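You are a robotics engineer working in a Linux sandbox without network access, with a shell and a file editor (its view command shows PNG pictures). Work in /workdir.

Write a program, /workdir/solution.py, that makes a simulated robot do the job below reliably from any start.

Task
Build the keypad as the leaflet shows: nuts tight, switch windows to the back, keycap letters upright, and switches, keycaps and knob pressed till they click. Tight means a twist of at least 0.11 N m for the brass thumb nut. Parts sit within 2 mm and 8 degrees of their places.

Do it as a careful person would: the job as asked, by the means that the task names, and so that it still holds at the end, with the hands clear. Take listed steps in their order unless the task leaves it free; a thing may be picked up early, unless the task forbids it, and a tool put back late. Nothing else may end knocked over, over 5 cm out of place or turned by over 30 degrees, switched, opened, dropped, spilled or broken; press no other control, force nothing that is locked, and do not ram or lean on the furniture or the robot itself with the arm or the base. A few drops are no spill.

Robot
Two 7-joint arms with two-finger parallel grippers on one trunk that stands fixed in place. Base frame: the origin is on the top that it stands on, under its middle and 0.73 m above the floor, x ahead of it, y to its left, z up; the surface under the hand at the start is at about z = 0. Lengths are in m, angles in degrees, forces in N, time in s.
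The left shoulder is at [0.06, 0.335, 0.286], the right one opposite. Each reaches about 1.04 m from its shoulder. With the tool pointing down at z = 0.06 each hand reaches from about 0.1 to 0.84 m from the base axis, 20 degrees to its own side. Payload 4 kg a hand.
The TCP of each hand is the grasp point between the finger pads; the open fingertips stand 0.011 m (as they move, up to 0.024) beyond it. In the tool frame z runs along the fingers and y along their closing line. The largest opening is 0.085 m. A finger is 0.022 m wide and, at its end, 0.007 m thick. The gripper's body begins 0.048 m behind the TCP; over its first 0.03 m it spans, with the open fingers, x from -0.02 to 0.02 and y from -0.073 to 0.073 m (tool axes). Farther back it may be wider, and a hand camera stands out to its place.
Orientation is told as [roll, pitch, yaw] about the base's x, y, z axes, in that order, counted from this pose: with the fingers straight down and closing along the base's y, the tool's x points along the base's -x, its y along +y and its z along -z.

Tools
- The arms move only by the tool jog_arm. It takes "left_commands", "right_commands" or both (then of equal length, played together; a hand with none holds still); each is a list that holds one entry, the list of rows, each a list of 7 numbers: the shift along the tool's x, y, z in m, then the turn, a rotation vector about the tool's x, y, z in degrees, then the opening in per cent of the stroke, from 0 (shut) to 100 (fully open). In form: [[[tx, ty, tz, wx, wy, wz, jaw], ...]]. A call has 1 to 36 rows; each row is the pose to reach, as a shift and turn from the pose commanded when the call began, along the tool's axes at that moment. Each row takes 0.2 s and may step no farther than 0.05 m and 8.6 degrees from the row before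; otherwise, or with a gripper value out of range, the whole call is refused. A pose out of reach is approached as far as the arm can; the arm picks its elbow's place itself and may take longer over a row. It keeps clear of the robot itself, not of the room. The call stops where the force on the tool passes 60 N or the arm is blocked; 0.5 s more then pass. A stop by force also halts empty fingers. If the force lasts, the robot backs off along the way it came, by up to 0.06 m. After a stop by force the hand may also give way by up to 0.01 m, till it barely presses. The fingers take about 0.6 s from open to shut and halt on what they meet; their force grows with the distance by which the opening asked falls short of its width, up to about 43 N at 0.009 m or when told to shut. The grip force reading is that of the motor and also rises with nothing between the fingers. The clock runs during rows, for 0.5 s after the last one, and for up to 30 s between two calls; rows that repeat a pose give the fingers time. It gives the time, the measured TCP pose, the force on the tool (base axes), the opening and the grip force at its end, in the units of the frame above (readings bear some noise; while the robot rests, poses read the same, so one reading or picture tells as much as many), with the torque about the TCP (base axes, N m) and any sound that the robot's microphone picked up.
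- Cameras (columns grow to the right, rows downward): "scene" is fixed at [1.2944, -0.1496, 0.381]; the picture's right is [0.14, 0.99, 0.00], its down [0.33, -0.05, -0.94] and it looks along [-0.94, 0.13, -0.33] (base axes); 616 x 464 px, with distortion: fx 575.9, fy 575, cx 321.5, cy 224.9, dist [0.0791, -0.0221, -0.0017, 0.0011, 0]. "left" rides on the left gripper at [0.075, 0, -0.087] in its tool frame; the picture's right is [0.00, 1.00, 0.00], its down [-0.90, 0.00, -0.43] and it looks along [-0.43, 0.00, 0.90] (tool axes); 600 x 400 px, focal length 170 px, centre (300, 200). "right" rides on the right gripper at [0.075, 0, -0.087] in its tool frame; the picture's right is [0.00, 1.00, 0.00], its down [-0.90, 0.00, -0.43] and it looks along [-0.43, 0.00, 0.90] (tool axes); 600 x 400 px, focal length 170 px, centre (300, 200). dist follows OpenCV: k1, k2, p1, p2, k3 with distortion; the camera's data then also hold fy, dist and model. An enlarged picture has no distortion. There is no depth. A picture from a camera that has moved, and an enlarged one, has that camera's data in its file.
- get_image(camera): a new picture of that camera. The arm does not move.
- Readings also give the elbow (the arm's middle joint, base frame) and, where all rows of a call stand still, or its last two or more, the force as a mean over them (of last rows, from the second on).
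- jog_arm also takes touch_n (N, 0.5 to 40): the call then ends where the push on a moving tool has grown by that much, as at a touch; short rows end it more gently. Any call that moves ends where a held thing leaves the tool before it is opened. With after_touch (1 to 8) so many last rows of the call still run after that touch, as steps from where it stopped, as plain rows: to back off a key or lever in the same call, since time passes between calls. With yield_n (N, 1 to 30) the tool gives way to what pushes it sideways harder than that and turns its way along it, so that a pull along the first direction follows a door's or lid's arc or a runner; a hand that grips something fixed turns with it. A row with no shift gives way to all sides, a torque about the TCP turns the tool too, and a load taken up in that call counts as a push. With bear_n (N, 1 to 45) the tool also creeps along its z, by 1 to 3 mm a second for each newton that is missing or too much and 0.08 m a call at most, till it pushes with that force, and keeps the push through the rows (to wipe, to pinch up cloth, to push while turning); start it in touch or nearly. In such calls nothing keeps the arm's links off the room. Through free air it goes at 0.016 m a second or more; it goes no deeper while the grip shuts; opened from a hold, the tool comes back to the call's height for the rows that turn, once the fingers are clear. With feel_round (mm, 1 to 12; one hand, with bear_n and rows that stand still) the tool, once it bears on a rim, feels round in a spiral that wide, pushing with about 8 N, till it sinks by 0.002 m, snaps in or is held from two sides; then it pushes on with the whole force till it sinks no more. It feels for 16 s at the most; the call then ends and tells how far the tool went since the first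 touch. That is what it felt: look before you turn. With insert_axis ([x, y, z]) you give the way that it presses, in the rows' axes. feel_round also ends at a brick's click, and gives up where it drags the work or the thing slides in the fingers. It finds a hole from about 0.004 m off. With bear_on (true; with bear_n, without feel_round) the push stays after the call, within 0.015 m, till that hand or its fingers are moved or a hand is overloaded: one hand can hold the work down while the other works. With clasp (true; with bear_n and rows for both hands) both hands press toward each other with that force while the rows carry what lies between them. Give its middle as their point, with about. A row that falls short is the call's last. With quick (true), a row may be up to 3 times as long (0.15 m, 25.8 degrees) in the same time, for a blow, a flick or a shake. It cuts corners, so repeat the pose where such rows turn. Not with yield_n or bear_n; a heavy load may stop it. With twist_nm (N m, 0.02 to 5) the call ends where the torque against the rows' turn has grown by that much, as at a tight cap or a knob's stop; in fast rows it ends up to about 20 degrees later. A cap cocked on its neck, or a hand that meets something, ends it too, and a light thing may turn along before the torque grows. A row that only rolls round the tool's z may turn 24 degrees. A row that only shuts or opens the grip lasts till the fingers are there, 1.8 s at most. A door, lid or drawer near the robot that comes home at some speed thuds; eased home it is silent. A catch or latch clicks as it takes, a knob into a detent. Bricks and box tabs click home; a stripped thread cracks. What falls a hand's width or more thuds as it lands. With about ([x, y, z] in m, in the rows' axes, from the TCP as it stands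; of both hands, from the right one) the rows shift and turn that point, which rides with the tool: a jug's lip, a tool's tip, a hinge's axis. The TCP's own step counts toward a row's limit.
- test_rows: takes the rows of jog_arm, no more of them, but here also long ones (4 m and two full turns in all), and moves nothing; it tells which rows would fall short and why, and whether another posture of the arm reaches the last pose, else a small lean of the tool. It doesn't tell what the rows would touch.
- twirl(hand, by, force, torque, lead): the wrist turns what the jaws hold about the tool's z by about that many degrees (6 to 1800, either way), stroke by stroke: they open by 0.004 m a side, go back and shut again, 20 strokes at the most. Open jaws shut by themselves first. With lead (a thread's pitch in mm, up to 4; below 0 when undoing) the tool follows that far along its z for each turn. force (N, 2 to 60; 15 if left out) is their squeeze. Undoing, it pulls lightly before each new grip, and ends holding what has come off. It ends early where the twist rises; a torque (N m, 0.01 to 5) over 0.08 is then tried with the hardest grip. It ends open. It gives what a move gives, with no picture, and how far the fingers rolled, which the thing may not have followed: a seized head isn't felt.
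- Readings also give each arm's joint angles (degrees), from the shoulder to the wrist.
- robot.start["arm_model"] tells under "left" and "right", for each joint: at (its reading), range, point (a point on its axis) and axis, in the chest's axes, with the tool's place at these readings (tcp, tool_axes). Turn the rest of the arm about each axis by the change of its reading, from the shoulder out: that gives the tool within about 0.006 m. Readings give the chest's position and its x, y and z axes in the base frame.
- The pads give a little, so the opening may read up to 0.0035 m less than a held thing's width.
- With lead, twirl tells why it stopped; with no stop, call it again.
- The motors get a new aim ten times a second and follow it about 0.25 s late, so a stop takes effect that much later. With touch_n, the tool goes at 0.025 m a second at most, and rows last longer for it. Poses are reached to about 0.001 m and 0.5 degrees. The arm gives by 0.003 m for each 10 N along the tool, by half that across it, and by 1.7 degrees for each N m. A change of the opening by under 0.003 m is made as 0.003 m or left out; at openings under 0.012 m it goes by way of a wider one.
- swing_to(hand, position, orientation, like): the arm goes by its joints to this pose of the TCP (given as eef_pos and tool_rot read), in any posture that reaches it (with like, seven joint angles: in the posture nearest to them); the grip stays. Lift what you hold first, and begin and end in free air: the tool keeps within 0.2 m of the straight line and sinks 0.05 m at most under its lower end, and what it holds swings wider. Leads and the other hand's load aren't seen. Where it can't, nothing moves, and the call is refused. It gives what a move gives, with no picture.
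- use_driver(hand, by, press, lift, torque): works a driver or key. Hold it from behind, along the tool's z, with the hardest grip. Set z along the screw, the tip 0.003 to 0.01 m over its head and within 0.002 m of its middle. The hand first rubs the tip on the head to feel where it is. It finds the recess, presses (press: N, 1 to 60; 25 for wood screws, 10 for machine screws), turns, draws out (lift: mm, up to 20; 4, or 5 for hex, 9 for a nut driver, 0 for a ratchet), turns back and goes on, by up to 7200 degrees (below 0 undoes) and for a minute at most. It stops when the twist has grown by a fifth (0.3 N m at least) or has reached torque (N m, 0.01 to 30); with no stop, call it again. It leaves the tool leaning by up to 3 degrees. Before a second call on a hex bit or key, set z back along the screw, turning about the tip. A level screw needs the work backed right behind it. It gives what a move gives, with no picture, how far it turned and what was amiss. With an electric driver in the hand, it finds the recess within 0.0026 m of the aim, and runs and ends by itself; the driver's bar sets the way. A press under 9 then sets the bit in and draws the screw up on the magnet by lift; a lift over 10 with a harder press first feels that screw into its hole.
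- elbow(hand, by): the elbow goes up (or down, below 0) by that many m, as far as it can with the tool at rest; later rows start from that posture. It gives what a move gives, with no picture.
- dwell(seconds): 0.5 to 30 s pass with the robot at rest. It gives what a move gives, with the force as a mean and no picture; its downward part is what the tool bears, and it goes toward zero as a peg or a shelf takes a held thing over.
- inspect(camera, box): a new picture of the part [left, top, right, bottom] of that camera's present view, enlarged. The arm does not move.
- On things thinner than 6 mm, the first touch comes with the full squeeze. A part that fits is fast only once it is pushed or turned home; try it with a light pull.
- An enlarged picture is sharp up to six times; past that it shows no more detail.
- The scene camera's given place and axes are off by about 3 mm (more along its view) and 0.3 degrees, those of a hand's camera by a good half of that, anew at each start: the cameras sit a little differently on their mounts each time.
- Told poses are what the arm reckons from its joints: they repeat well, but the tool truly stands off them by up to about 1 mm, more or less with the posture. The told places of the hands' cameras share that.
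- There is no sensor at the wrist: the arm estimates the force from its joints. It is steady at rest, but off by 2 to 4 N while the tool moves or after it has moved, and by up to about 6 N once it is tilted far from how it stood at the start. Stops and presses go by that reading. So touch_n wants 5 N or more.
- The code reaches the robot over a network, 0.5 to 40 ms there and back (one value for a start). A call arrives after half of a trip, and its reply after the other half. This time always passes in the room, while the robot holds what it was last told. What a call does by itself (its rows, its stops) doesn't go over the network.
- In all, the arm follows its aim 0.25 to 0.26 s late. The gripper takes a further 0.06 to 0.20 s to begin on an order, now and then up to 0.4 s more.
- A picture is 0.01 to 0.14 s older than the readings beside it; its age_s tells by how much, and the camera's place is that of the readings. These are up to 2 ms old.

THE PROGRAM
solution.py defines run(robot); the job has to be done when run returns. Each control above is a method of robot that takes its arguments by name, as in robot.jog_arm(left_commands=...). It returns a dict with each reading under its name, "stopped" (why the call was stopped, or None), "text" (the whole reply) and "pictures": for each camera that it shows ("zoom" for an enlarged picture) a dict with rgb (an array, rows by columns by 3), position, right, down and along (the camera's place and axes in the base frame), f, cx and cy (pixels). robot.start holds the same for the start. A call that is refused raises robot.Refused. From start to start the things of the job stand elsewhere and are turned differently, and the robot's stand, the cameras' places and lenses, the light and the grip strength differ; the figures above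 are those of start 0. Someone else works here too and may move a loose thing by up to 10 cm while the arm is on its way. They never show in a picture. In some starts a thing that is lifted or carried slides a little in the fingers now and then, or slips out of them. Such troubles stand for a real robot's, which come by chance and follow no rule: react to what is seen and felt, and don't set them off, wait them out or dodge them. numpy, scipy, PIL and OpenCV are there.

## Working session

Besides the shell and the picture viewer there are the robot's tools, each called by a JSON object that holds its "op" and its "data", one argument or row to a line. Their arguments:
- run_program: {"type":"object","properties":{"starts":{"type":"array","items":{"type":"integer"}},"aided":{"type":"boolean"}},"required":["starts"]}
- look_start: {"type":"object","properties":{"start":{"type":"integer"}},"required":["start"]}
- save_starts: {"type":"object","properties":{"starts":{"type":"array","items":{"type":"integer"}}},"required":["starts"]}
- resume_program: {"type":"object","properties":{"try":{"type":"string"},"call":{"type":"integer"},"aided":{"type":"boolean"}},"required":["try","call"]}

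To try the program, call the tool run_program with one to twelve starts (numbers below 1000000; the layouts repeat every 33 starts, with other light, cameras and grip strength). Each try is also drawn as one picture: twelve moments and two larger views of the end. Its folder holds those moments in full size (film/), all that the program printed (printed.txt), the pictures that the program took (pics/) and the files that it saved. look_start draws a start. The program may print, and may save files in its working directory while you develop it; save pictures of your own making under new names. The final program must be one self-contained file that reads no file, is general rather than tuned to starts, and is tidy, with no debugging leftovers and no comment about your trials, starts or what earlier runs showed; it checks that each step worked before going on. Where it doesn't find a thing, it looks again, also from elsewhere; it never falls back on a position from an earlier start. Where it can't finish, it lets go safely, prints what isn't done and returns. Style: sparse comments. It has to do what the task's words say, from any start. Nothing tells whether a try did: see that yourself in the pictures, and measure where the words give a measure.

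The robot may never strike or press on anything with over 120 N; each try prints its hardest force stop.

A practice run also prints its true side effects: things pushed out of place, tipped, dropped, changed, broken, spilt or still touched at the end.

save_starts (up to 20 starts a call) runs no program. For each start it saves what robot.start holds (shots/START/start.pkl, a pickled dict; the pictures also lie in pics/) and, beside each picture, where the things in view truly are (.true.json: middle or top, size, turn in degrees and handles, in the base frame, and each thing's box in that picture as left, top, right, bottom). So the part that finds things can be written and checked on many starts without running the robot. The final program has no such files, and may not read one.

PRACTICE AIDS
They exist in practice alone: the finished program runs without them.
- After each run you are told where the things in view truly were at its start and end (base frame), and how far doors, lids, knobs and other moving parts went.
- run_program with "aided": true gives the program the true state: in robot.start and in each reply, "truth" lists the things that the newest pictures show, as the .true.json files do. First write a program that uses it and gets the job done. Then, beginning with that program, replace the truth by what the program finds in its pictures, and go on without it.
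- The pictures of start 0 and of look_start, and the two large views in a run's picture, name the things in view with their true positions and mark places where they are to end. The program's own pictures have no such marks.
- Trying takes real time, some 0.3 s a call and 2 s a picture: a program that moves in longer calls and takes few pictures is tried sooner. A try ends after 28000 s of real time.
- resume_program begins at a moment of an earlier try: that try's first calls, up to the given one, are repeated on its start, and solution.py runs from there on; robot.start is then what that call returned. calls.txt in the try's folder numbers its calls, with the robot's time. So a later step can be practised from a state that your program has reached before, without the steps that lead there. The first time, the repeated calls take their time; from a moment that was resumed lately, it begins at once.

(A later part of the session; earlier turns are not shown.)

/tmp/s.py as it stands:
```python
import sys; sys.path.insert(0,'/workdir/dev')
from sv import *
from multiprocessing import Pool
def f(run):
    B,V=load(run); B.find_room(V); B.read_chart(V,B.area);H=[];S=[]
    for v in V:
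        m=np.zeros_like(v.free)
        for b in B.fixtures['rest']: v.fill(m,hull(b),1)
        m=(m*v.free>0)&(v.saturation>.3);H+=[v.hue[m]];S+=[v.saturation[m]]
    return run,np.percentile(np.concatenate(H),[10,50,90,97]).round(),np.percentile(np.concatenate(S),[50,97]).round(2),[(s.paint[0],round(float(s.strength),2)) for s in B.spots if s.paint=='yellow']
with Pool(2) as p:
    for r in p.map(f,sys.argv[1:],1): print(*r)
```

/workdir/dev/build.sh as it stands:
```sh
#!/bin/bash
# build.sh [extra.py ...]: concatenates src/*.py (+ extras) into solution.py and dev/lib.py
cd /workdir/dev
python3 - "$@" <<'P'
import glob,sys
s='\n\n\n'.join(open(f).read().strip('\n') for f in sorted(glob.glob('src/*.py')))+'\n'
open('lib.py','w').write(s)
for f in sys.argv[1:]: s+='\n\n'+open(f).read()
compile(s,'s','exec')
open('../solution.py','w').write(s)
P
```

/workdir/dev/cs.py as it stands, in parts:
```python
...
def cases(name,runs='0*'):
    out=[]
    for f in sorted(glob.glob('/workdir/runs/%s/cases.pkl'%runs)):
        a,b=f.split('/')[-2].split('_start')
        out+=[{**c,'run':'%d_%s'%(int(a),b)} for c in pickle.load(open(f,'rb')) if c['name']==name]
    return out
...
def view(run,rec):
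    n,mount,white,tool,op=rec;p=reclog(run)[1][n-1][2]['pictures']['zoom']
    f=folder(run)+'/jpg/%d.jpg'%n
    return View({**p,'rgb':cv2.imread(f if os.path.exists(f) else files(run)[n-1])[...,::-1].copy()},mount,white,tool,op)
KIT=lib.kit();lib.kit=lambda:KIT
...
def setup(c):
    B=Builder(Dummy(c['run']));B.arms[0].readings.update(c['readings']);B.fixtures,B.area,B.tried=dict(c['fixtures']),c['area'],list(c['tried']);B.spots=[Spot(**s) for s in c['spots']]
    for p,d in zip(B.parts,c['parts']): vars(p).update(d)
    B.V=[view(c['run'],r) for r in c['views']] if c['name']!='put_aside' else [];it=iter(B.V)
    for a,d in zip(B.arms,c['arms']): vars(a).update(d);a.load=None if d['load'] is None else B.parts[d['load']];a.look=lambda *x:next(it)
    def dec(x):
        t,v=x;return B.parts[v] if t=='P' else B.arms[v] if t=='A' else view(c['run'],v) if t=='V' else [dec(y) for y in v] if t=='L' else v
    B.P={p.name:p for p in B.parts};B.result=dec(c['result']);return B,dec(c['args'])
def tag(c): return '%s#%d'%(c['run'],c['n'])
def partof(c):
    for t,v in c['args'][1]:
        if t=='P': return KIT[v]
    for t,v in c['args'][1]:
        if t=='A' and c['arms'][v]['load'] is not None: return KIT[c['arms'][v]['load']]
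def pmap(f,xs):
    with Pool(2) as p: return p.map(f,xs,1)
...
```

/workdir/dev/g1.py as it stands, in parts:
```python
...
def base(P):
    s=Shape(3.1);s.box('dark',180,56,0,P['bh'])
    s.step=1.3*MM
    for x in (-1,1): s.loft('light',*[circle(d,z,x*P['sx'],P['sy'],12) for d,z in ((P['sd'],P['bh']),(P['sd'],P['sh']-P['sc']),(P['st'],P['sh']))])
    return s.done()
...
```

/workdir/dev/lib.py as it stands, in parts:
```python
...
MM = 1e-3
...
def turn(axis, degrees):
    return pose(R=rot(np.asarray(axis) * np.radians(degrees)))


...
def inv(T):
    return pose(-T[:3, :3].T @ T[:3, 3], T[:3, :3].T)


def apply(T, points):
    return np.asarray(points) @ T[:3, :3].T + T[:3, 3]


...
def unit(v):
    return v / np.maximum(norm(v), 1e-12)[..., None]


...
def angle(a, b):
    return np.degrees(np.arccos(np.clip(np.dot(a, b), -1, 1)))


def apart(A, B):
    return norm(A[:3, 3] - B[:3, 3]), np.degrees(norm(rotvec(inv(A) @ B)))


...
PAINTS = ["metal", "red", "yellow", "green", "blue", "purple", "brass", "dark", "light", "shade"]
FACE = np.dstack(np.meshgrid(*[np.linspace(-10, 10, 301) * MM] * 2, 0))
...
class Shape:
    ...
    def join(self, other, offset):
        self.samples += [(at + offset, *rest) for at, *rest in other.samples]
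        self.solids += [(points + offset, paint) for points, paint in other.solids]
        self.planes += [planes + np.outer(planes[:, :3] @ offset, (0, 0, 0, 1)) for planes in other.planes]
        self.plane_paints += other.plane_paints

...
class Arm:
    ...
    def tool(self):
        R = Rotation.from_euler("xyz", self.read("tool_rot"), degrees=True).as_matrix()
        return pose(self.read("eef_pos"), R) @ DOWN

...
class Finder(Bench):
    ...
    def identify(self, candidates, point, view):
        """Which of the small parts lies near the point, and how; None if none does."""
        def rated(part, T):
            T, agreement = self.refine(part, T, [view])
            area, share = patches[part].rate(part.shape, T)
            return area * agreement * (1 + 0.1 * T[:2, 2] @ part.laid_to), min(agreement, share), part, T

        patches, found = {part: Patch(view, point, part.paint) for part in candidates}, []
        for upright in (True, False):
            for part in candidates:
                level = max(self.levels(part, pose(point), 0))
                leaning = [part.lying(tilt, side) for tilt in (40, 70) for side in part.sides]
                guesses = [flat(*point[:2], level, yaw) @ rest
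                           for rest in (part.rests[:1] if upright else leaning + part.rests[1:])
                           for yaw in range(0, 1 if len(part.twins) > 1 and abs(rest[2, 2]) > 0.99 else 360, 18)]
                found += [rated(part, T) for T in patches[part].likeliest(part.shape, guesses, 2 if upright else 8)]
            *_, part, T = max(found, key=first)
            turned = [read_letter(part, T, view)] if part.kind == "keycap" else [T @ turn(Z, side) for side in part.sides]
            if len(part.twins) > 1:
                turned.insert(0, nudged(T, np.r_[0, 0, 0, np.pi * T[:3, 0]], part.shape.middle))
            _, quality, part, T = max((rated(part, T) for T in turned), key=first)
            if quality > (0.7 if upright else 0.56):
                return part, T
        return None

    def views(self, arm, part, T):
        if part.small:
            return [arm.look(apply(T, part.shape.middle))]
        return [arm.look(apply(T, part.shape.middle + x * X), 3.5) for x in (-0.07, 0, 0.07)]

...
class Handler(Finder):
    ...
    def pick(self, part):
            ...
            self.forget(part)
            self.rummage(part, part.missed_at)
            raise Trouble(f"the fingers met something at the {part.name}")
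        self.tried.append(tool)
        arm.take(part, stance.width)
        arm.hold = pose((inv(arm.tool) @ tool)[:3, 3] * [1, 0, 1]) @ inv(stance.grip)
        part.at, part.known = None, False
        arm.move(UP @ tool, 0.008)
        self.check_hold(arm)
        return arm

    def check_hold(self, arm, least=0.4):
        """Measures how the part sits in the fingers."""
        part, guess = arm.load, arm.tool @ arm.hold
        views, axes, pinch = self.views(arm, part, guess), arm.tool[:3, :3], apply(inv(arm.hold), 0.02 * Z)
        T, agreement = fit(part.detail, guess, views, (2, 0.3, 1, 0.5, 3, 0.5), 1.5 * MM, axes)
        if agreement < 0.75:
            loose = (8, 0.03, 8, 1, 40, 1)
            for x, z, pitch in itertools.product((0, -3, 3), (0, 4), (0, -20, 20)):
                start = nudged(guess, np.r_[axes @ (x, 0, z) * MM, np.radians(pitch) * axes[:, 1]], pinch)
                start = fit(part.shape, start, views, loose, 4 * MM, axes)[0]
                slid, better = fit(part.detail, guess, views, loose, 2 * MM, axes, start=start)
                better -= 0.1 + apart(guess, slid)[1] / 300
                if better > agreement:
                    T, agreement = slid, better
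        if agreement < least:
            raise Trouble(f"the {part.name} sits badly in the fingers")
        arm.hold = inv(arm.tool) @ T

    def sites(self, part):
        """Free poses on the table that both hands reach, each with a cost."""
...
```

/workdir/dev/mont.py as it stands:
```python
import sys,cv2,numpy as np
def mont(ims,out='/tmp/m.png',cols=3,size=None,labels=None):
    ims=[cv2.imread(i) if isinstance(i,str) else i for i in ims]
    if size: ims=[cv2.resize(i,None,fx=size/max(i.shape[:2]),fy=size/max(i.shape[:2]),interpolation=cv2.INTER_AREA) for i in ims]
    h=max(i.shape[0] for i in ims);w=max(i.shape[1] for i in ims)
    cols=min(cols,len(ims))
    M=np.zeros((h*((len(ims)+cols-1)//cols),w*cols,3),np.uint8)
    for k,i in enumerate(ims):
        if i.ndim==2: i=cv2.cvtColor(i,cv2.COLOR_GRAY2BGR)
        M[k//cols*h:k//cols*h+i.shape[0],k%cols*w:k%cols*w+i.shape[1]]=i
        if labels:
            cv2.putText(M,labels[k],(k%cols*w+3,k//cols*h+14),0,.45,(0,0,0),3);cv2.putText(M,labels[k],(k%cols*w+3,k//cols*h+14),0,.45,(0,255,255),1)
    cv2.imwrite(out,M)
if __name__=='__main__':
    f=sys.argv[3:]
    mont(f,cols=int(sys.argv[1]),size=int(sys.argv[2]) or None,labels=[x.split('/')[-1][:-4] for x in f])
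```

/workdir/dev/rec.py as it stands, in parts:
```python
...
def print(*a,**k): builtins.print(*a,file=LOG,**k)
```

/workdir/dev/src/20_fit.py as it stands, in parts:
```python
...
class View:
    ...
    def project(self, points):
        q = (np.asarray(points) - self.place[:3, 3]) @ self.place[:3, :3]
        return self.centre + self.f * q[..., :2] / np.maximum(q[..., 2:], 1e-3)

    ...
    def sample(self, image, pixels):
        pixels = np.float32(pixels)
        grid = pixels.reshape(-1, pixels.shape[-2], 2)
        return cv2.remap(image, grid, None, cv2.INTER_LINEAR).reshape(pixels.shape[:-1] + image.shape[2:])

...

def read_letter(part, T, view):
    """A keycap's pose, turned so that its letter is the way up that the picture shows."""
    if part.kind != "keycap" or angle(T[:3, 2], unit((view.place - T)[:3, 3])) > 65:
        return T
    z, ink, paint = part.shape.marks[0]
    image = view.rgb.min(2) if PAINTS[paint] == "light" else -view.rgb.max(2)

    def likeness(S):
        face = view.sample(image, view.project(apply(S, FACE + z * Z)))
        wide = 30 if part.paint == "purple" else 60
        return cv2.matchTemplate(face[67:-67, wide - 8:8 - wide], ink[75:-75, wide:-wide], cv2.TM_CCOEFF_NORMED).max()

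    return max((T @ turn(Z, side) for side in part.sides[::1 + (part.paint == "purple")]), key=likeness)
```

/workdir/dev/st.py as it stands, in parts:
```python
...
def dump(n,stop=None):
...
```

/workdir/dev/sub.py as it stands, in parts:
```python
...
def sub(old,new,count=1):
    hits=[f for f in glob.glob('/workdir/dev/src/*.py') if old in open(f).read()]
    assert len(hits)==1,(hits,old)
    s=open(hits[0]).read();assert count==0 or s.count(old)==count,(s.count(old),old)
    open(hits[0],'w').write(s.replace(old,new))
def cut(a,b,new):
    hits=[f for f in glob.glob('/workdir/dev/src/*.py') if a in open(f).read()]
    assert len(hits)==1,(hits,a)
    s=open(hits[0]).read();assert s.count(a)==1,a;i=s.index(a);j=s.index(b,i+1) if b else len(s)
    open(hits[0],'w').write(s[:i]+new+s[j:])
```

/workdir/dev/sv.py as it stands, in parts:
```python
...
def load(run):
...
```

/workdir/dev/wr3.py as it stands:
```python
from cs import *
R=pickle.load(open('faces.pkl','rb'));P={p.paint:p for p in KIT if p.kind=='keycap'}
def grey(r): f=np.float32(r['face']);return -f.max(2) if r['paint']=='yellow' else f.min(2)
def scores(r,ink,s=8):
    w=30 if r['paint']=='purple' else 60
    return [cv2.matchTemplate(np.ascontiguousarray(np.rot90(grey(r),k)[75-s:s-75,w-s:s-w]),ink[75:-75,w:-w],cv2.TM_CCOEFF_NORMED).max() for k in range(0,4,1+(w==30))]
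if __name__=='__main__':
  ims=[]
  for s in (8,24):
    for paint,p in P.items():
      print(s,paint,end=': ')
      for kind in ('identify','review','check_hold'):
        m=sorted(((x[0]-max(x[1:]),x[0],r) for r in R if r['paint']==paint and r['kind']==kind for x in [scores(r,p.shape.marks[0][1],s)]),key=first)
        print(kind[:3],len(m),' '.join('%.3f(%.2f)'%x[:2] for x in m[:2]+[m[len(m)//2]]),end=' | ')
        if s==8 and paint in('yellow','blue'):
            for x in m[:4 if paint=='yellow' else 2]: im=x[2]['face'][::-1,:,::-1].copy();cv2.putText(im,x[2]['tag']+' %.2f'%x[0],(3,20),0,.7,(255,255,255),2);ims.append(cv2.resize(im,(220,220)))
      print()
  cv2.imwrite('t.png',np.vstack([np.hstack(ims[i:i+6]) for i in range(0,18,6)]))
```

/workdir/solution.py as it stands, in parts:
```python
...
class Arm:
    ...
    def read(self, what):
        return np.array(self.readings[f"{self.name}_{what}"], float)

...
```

View /workdir/dev/t.png

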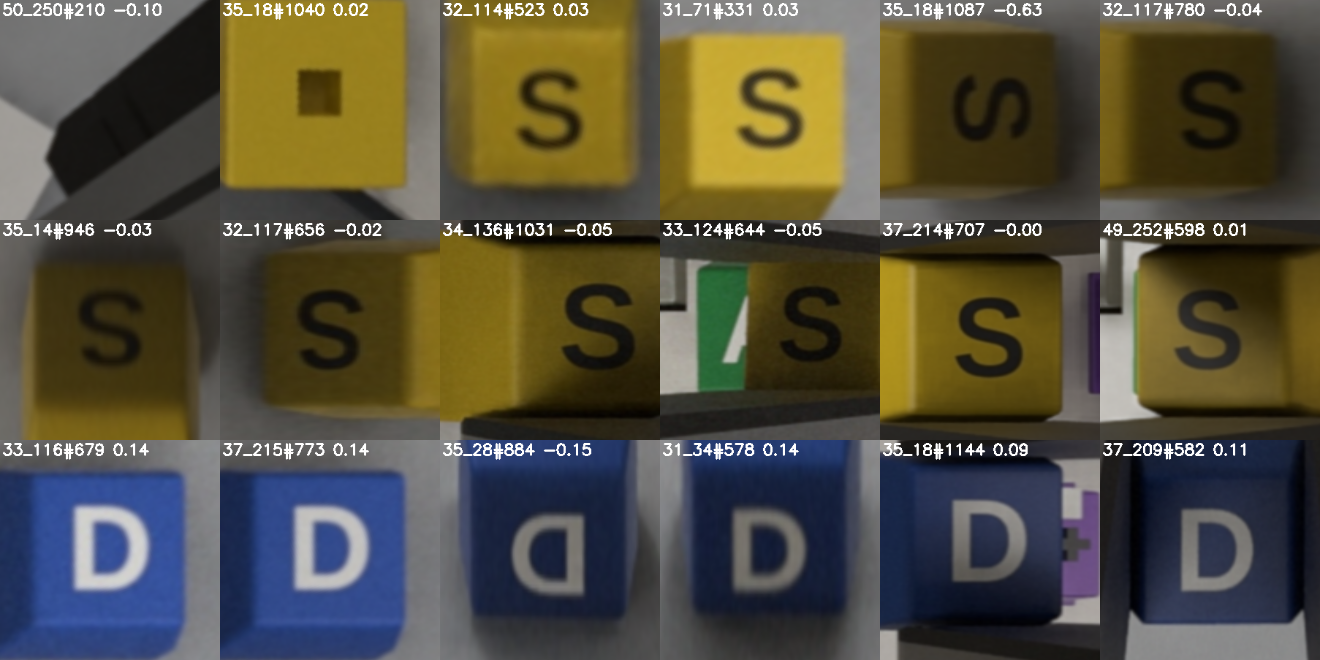

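```bash
cd /workdir/dev; cat > wr4.py <<'E'
from wr3 import *
def prep(f,sig): return f-cv2.GaussianBlur(f,(0,0),sig) if sig else f
def sc(r,sig,s,log):
    p=P[r['paint']];ink=prep(p.shape.marks[0][1],sig);g=grey(r)
    if log: g=np.sign(g.mean())*np.log(np.abs(g)+30)
    g=prep(g,sig);x,y,w,h=cv2.boundingRect(np.uint8(p.shape.marks[0][1]>.5));m=8
    t=ink[y-m:y+h+m,x-m:x+w+m]
    return [cv2.matchTemplate(np.ascontiguousarray(np.rot90(g,k)[max(y-m-s,0):y+h+m+s,max(x-m-s,0):x+w+m+s]),t,cv2.TM_CCOEFF_NORMED).max() for k in range(0,4,1+(r['paint']=='purple'))]
def job(v):
    out=''
    for paint in sys.argv[1:]:
      out+='%s %s: '%(v,paint)
      for kind in ('identify','check_hold'):
        m=sorted(((x[0]-max(x[1:]),x[0],r) for r in R if r['paint']==paint and r['kind']==kind and r['tag'][:2]!='50' for x in [sc(r,*v)]),key=first)
        out+=' '.join('%.3f(%.2f)'%x[:2] for x in m[:3]+[m[len(m)//2]])+' low %.2f | '%sorted(x[1] for x in m)[1]
      out+='\n'
    return out
print(''.join(pmap(job,[(0,150,0),(0,150,1),(10,150,0),(20,150,0),(10,150,1),(6,150,0)])))
E
python3 wr4.py yellow blue purple 2>&1 | tail -22
```

```text
(0, 150, 0) yellow: -0.010(0.36) 0.040(0.97) 0.041(0.98) 0.048(0.98) low 0.97 | 0.024(0.76) 0.024(0.76) 0.025(0.82) 0.049(0.90) low 0.75 | 
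(0, 150, 0) blue: 0.219(0.98) 0.222(0.98) 0.223(0.98) 0.236(0.98) low 0.97 | 0.182(0.88) 0.182(0.90) 0.183(0.89) 0.242(0.96) low 0.86 | 
(0, 150, 0) purple: 0.364(0.90) 0.435(0.96) 0.466(0.97) 0.489(0.96) low 0.94 | 0.165(0.55) 0.187(0.65) 0.221(0.68) 0.466(0.90) low 0.65 | 
(0, 150, 1) yellow: -0.011(0.36) 0.038(0.95) 0.039(0.96) 0.046(0.96) low 0.95 | 0.020(0.78) 0.020(0.78) 0.022(0.84) 0.050(0.96) low 0.77 | 
(0, 150, 1) blue: 0.208(0.96) 0.211(0.96) 0.212(0.97) 0.229(0.98) low 0.96 | 0.179(0.89) 0.186(0.91) 0.187(0.93) 0.241(0.94) low 0.88 | 
(0, 150, 1) purple: 0.332(0.88) 0.404(0.94) 0.451(0.96) 0.488(0.97) low 0.94 | 0.202(0.60) 0.213(0.67) 0.251(0.71) 0.469(0.92) low 0.67 | 
(10, 150, 0) yellow: -0.016(0.35) 0.050(0.95) 0.051(0.95) 0.068(0.96) low 0.95 | 0.017(0.75) 0.064(0.94) 0.066(0.93) 0.075(0.94) low 0.85 | 
(10, 150, 0) blue: 0.342(0.95) 0.347(0.95) 0.349(0.95) 0.368(0.96) low 0.93 | 0.331(0.87) 0.332(0.88) 0.341(0.88) 0.361(0.90) low 0.87 | 
(10, 150, 0) purple: 0.432(0.80) 0.553(0.94) 0.566(0.91) 0.585(0.95) low 0.91 | 0.085(0.35) 0.403(0.74) 0.465(0.85) 0.554(0.90) low 0.74 | 
(20, 150, 0) yellow: -0.024(0.35) 0.040(0.97) 0.040(0.97) 0.052(0.97) low 0.97 | 0.019(0.81) 0.045(0.93) 0.046(0.89) 0.055(0.97) low 0.89 | 
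(20, 150, 0) blue: 0.247(0.97) 0.251(0.98) 0.252(0.98) 0.266(0.98) low 0.97 | 0.245(0.92) 0.249(0.93) 0.253(0.94) 0.270(0.94) low 0.91 | 
(20, 150, 0) purple: 0.455(0.85) 0.533(0.93) 0.537(0.93) 0.582(0.96) low 0.92 | 0.076(0.47) 0.380(0.78) 0.430(0.84) 0.505(0.91) low 0.78 | 
(10, 150, 1) yellow: -0.008(0.35) 0.046(0.92) 0.047(0.92) 0.064(0.93) low 0.91 | 0.032(0.75) 0.060(0.83) 0.063(0.93) 0.075(0.94) low 0.83 | 
(10, 150, 1) blue: 0.311(0.90) 0.313(0.89) 0.321(0.91) 0.356(0.93) low 0.90 | 0.335(0.90) 0.340(0.89) 0.344(0.90) 0.365(0.92) low 0.89 | 
(10, 150, 1) purple: 0.400(0.76) 0.528(0.90) 0.558(0.93) 0.588(0.95) low 0.90 | 0.138(0.40) 0.414(0.75) 0.522(0.90) 0.570(0.93) low 0.75 | 
(6, 150, 0) yellow: -0.011(0.29) 0.060(0.89) 0.061(0.89) 0.101(0.92) low 0.89 | -0.006(0.62) 0.094(0.75) 0.094(0.89) 0.116(0.88) low 0.75 | 
(6, 150, 0) blue: 0.408(0.87) 0.411(0.91) 0.417(0.91) 0.440(0.92) low 0.88 | 0.361(0.80) 0.362(0.80) 0.362(0.81) 0.406(0.82) low 0.79 | 
(6, 150, 0) purple: 0.404(0.75) 0.556(0.92) 0.579(0.91) 0.599(0.93) low 0.89 | 0.017(0.27) 0.336(0.68) 0.463(0.82) 0.561(0.87) low 0.68 | 
```

```bash
cd /workdir/dev; cat > wr5.py <<'E'
from cs import *
def one(c):
    try: B,args=setup(c)
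    except Exception as e: return None
    a=args[0];p=a.load
    try: B.check_hold(a)
    except Trouble: return None
    if angle(a.hold[:3,2],-Z)>15: return None
    T=a.tool@a.hold;v=B.V[0]
    return dict(tag=tag(c),paint=p.paint,face=np.uint8(np.clip(v.sample(v.rgb,v.project(apply(T,FACE+14.3*MM*Z))),0,255)))
C=[c for c in cases('check_hold') if partof(c).kind=='switch' and c['run'][:2]!='50']
with Pool(2) as p: R=[r for r in p.map(one,C,30) if r]
pickle.dump(R,open('wins.pkl','wb'));print(len(R))
E
python3 wr5.py 2>&1 | tail -2; cat > wr6.py <<'E'
from cs import *
R=pickle.load(open('wins.pkl','rb'))
F={'min':lambda f:np.log(f.min(2)+8),'sat':lambda f:np.log((f.min(2)+8)/(f.max(2)+8)),'mix':lambda f:np.log((f.min(2)+8)/np.sqrt(f.max(2)+8))}
ims=[]
for n,fn in F.items():
    m=sorted(((x[0]-max(x[1:]),r) for r in R for g in [fn(np.float32(r['face']))] for x in [[np.rot90(g,k)[210:240,105:195].mean() for k in range(4)]]),key=first)
    print(n,' '.join('%.2f'%x[0] for x in m[:8]+[m[len(m)//20],m[len(m)//2]]))
    for x in m[:6]: im=x[1]['face'][::-1,:,::-1].copy();cv2.putText(im,x[1]['tag']+' %.2f'%x[0],(3,20),0,.7,(255,255,255),2);ims.append(cv2.resize(im,(200,200)))
cv2.imwrite('t.png',np.vstack([np.hstack(ims[i:i+6]) for i in range(0,18,6)]))
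E
python3 wr6.py 2>&1 | tail -3
```

```text
1288
min -0.53 -0.53 -0.51 -0.49 -0.48 -0.46 -0.43 -0.38 -0.13 0.55
sat 0.02 0.02 0.03 0.04 0.04 0.04 0.04 0.04 0.10 0.32
mix -0.24 -0.21 -0.18 -0.16 -0.15 -0.12 -0.09 -0.07 0.07 0.44
```

View /workdir/dev/t.png

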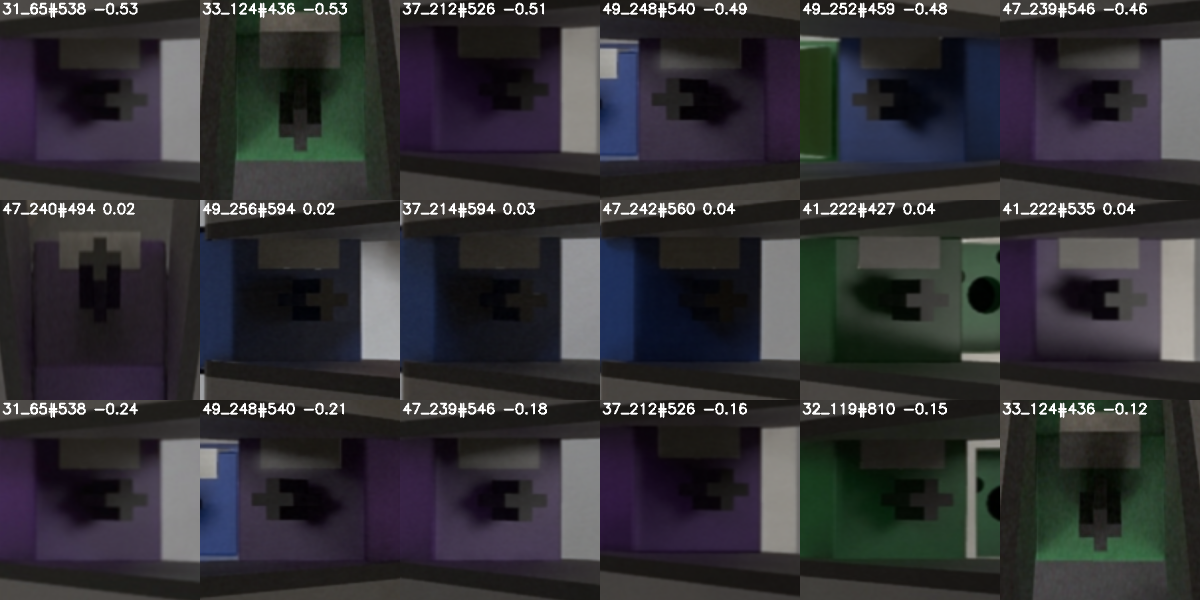

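```bash
cd /workdir/dev; python3 - <<'E'
from sub import *
cut('def read_letter(part, T, view):',None,'''def way_round(part, T, view):
    """A part's pose, turned to where the picture plainly shows a keycap's letter or a switch's window."""
    def sharp(image):
        return image - cv2.GaussianBlur(image, (0, 0), 11)

    def face(side, z):
        return view.sample(view.rgb, view.project(apply(T @ turn(Z, side), FACE + z * Z)))

    def letter(side):
        z, ink, paint = part.shape.marks[0]
        seen = face(side, z).min(2) if PAINTS[paint] == "light" else -face(side, z).max(2)
        u, v, width, height = cv2.boundingRect(np.uint8(ink > 0.005))
        return max(0.55, cv2.matchTemplate(sharp(seen), sharp(ink)[v:v + height, u:u + width], cv2.TM_CCOEFF_NORMED).max())

    def window(side):
        seen = face(side, 14.3 * MM)[210:240, 105:195] + 8
        return np.log(seen.min(2) / seen.max(2)).mean() + 0.1 * (side == 0)

    likeness = {"keycap": letter, "switch": window}.get(part.kind)
    if not likeness or angle(T[:3, 2], unit((view.place - T)[:3, 3])) > 65:
        return T
    return T @ turn(Z, max(part.sides[::1 + (part.name == "purple keycap")], key=likeness))
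''')
sub("[read_letter(part, T, view)]","[way_round(part, T, view)]")
sub('''        """Measures how the part sits in the fingers."""''','''        """Measures how the part sits in the fingers; gives a picture of it."""''')
sub('''        arm.hold = inv(arm.tool) @ T
''','''        arm.hold = inv(arm.tool) @ T
        return views[0]
''')
sub('''        self.check_hold(arm)
        return self.base.at @ seat @ inv(arm.hold)''','''        view = self.check_hold(arm)
        arm.hold = inv(arm.tool) @ way_round(arm.load, arm.tool @ arm.hold, view)
        return self.base.at @ seat @ inv(arm.hold)''')
E
bash build.sh; grep -n "read_letter\|check_hold" dbg.py case.py rec.py fake.py | cut -c1-220
cat > wr7.py <<'E'
from cs import *
import collections
def one(c):
    try: B,args=setup(c)
    except Exception as e: return None
    if c['name']=='identify': p,T=B.result;v=args[2]
    else:
        a=args[0];p=a.load
        try: v=B.check_hold(a)
        except Trouble: return None
        if angle(a.hold[:3,2],-Z)>15: return None
        T=a.tool@a.hold
    if angle(T[:3,2],unit((v.place-T)[:3,3]))>65: return None
    return c['name'],p.kind,bool(apart(way_round(p,T,v),T)[1]<1),bool(apart(way_round(p,T@turn(Z,180),v),T)[1]<1),tag(c)
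C=[c for c in cases('check_hold') if partof(c).kind in('switch','keycap')]+[c for c in cases('identify') if c['result'][0]=='L' and KIT[c['result'][1][0][1]].kind=='keycap']
C=sorted([c for c in C if c['run'][:2]!='50'],key=lambda c:(c['run'],c['n']))
with Pool(2) as p: R=[r for r in p.map(one,C,30) if r]
print(collections.Counter(r[:4] for r in R));print([r for r in R if not r[2] or r[1]=='keycap' and not r[3]])
E
python3 wr7.py 2>&1 | tail -3
```

```text
dbg.py:17:            if name in('locate','identify','review','check_hold','sight_keypad','height') and LAST: overlay(OUT+'o%d%s'%(s.robot.n,'h'*(name=='height')))
dbg.py:30:_ch=Handler.check_hold
dbg.py:33:Handler.check_hold=ch
dbg.py:34:hook(Handler,'check_hold',lambda s,r,a,*_:'w%.1f '%(a.opening/MM)+fitmsg(a.tool[:3,:3]))
dbg.py:67:_ch2=Handler.check_hold
dbg.py:70:    if apart(T,read_letter(a.load,T,LAST['views'][0]))[1]>10: print('#%d'%s.robot.n,'LETTER DIFFERS',a.load.name)
dbg.py:71:Handler.check_hold=ch2
case.py:26:for _n in('locate','identify','review','check_hold','sight_keypad','height','plan','travel','park','put_aside','compare'): keep_case(Builder,_n)
fake.py:29:    def check_hold(s,a,*x): a.readings[a.name+'_gripper_width']=a.width
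Counter({('check_hold', 'switch', True, True): 1260, ('check_hold', 'keycap', True, True): 1202, ('identify', 'keycap', True, True): 711, ('check_hold', 'switch', True, False): 28, ('identify', 'keycap', True, False): 2, ('check_hold', 'keycap', True, False): 1})
[('check_hold', 'keycap', True, False, '31_61#634'), ('identify', 'keycap', True, False, '35_18#1040'), ('identify', 'keycap', True, False, '60_269#648')]
```

```bash
cd /workdir/dev; bash build.sh 2>&1 | tail -3; cp ../solution.py snap/63.py; rm -rf snap/src63; cp -r src snap/src63; wc ../solution.py; python3 -m pyflakes ../solution.py 2>&1 | tail; diff snap/61.py ../solution.py
```

```text
  2096  13310 107574 ../solution.py
python3.13: No module named pyflakes
742,752c742,758
< def read_letter(part, T, view):
<     """A keycap's pose, turned so that its letter is the way up that the picture shows."""
<     if part.kind != "keycap" or angle(T[:3, 2], unit((view.place - T)[:3, 3])) > 65:
<         return T
<     z, ink, paint = part.shape.marks[0]
<     image = view.rgb.min(2) if PAINTS[paint] == "light" else -view.rgb.max(2)
< 
<     def likeness(S):
<         face = view.sample(image, view.project(apply(S, FACE + z * Z)))
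<         wide = 30 if part.paint == "purple" else 60
<         return cv2.matchTemplate(face[67:-67, wide - 8:8 - wide], ink[75:-75, wide:-wide], cv2.TM_CCOEFF_NORMED).max()
---
> def way_round(part, T, view):
>     """A part's pose, turned to where the picture plainly shows a keycap's letter or a switch's window."""
>     def sharp(image):
>         return image - cv2.GaussianBlur(image, (0, 0), 11)
> 
>     def face(side, z):
>         return view.sample(view.rgb, view.project(apply(T @ turn(Z, side), FACE + z * Z)))
> 
>     def letter(side):
>         z, ink, paint = part.shape.marks[0]
>         seen = face(side, z).min(2) if PAINTS[paint] == "light" else -face(side, z).max(2)
>         u, v, width, height = cv2.boundingRect(np.uint8(ink > 0.005))
>         return max(0.55, cv2.matchTemplate(sharp(seen), sharp(ink)[v:v + height, u:u + width], cv2.TM_CCOEFF_NORMED).max())
> 
>     def window(side):
>         seen = face(side, 14.3 * MM)[210:240, 105:195] + 8
>         return np.log(seen.min(2) / seen.max(2)).mean() + 0.1 * (side == 0)
754c760,763
<     return max((T @ turn(Z, side) for side in part.sides[::1 + (part.paint == "purple")]), key=likeness)
---
>     likeness = {"keycap": letter, "switch": window}.get(part.kind)
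>     if not likeness or angle(T[:3, 2], unit((view.place - T)[:3, 3])) > 65:
>         return T
>     return T @ turn(Z, max(part.sides[::1 + (part.name == "purple keycap")], key=likeness))
1410c1419
<             turned = [read_letter(part, T, view)] if part.kind == "keycap" else [T @ turn(Z, side) for side in part.sides]
---
>             turned = [way_round(part, T, view)] if part.kind == "keycap" else [T @ turn(Z, side) for side in part.sides]
1701c1710
<         """Measures how the part sits in the fingers."""
---
>         """Measures how the part sits in the fingers; gives a picture of it."""
1716a1726
>         return views[0]
1850c1860,1861
<         self.check_hold(arm)
---
>         view = self.check_hold(arm)
>         arm.hold = inv(arm.tool) @ way_round(arm.load, arm.tool @ arm.hold, view)
```

```bash
cd /workdir; cmp solution.py dev/snap/63.py && echo same; python3 -c "import ast;ast.parse(open('solution.py').read());print('ok')"; ls -d */ | tail; ls -d tries/* runs/* 2>/dev/null | tail -3
```

```text
same
ok
dev/
pics/
runs/
shots/
start0/
sv/
runs/062_start294
runs/062_start295
runs/062_start296
```

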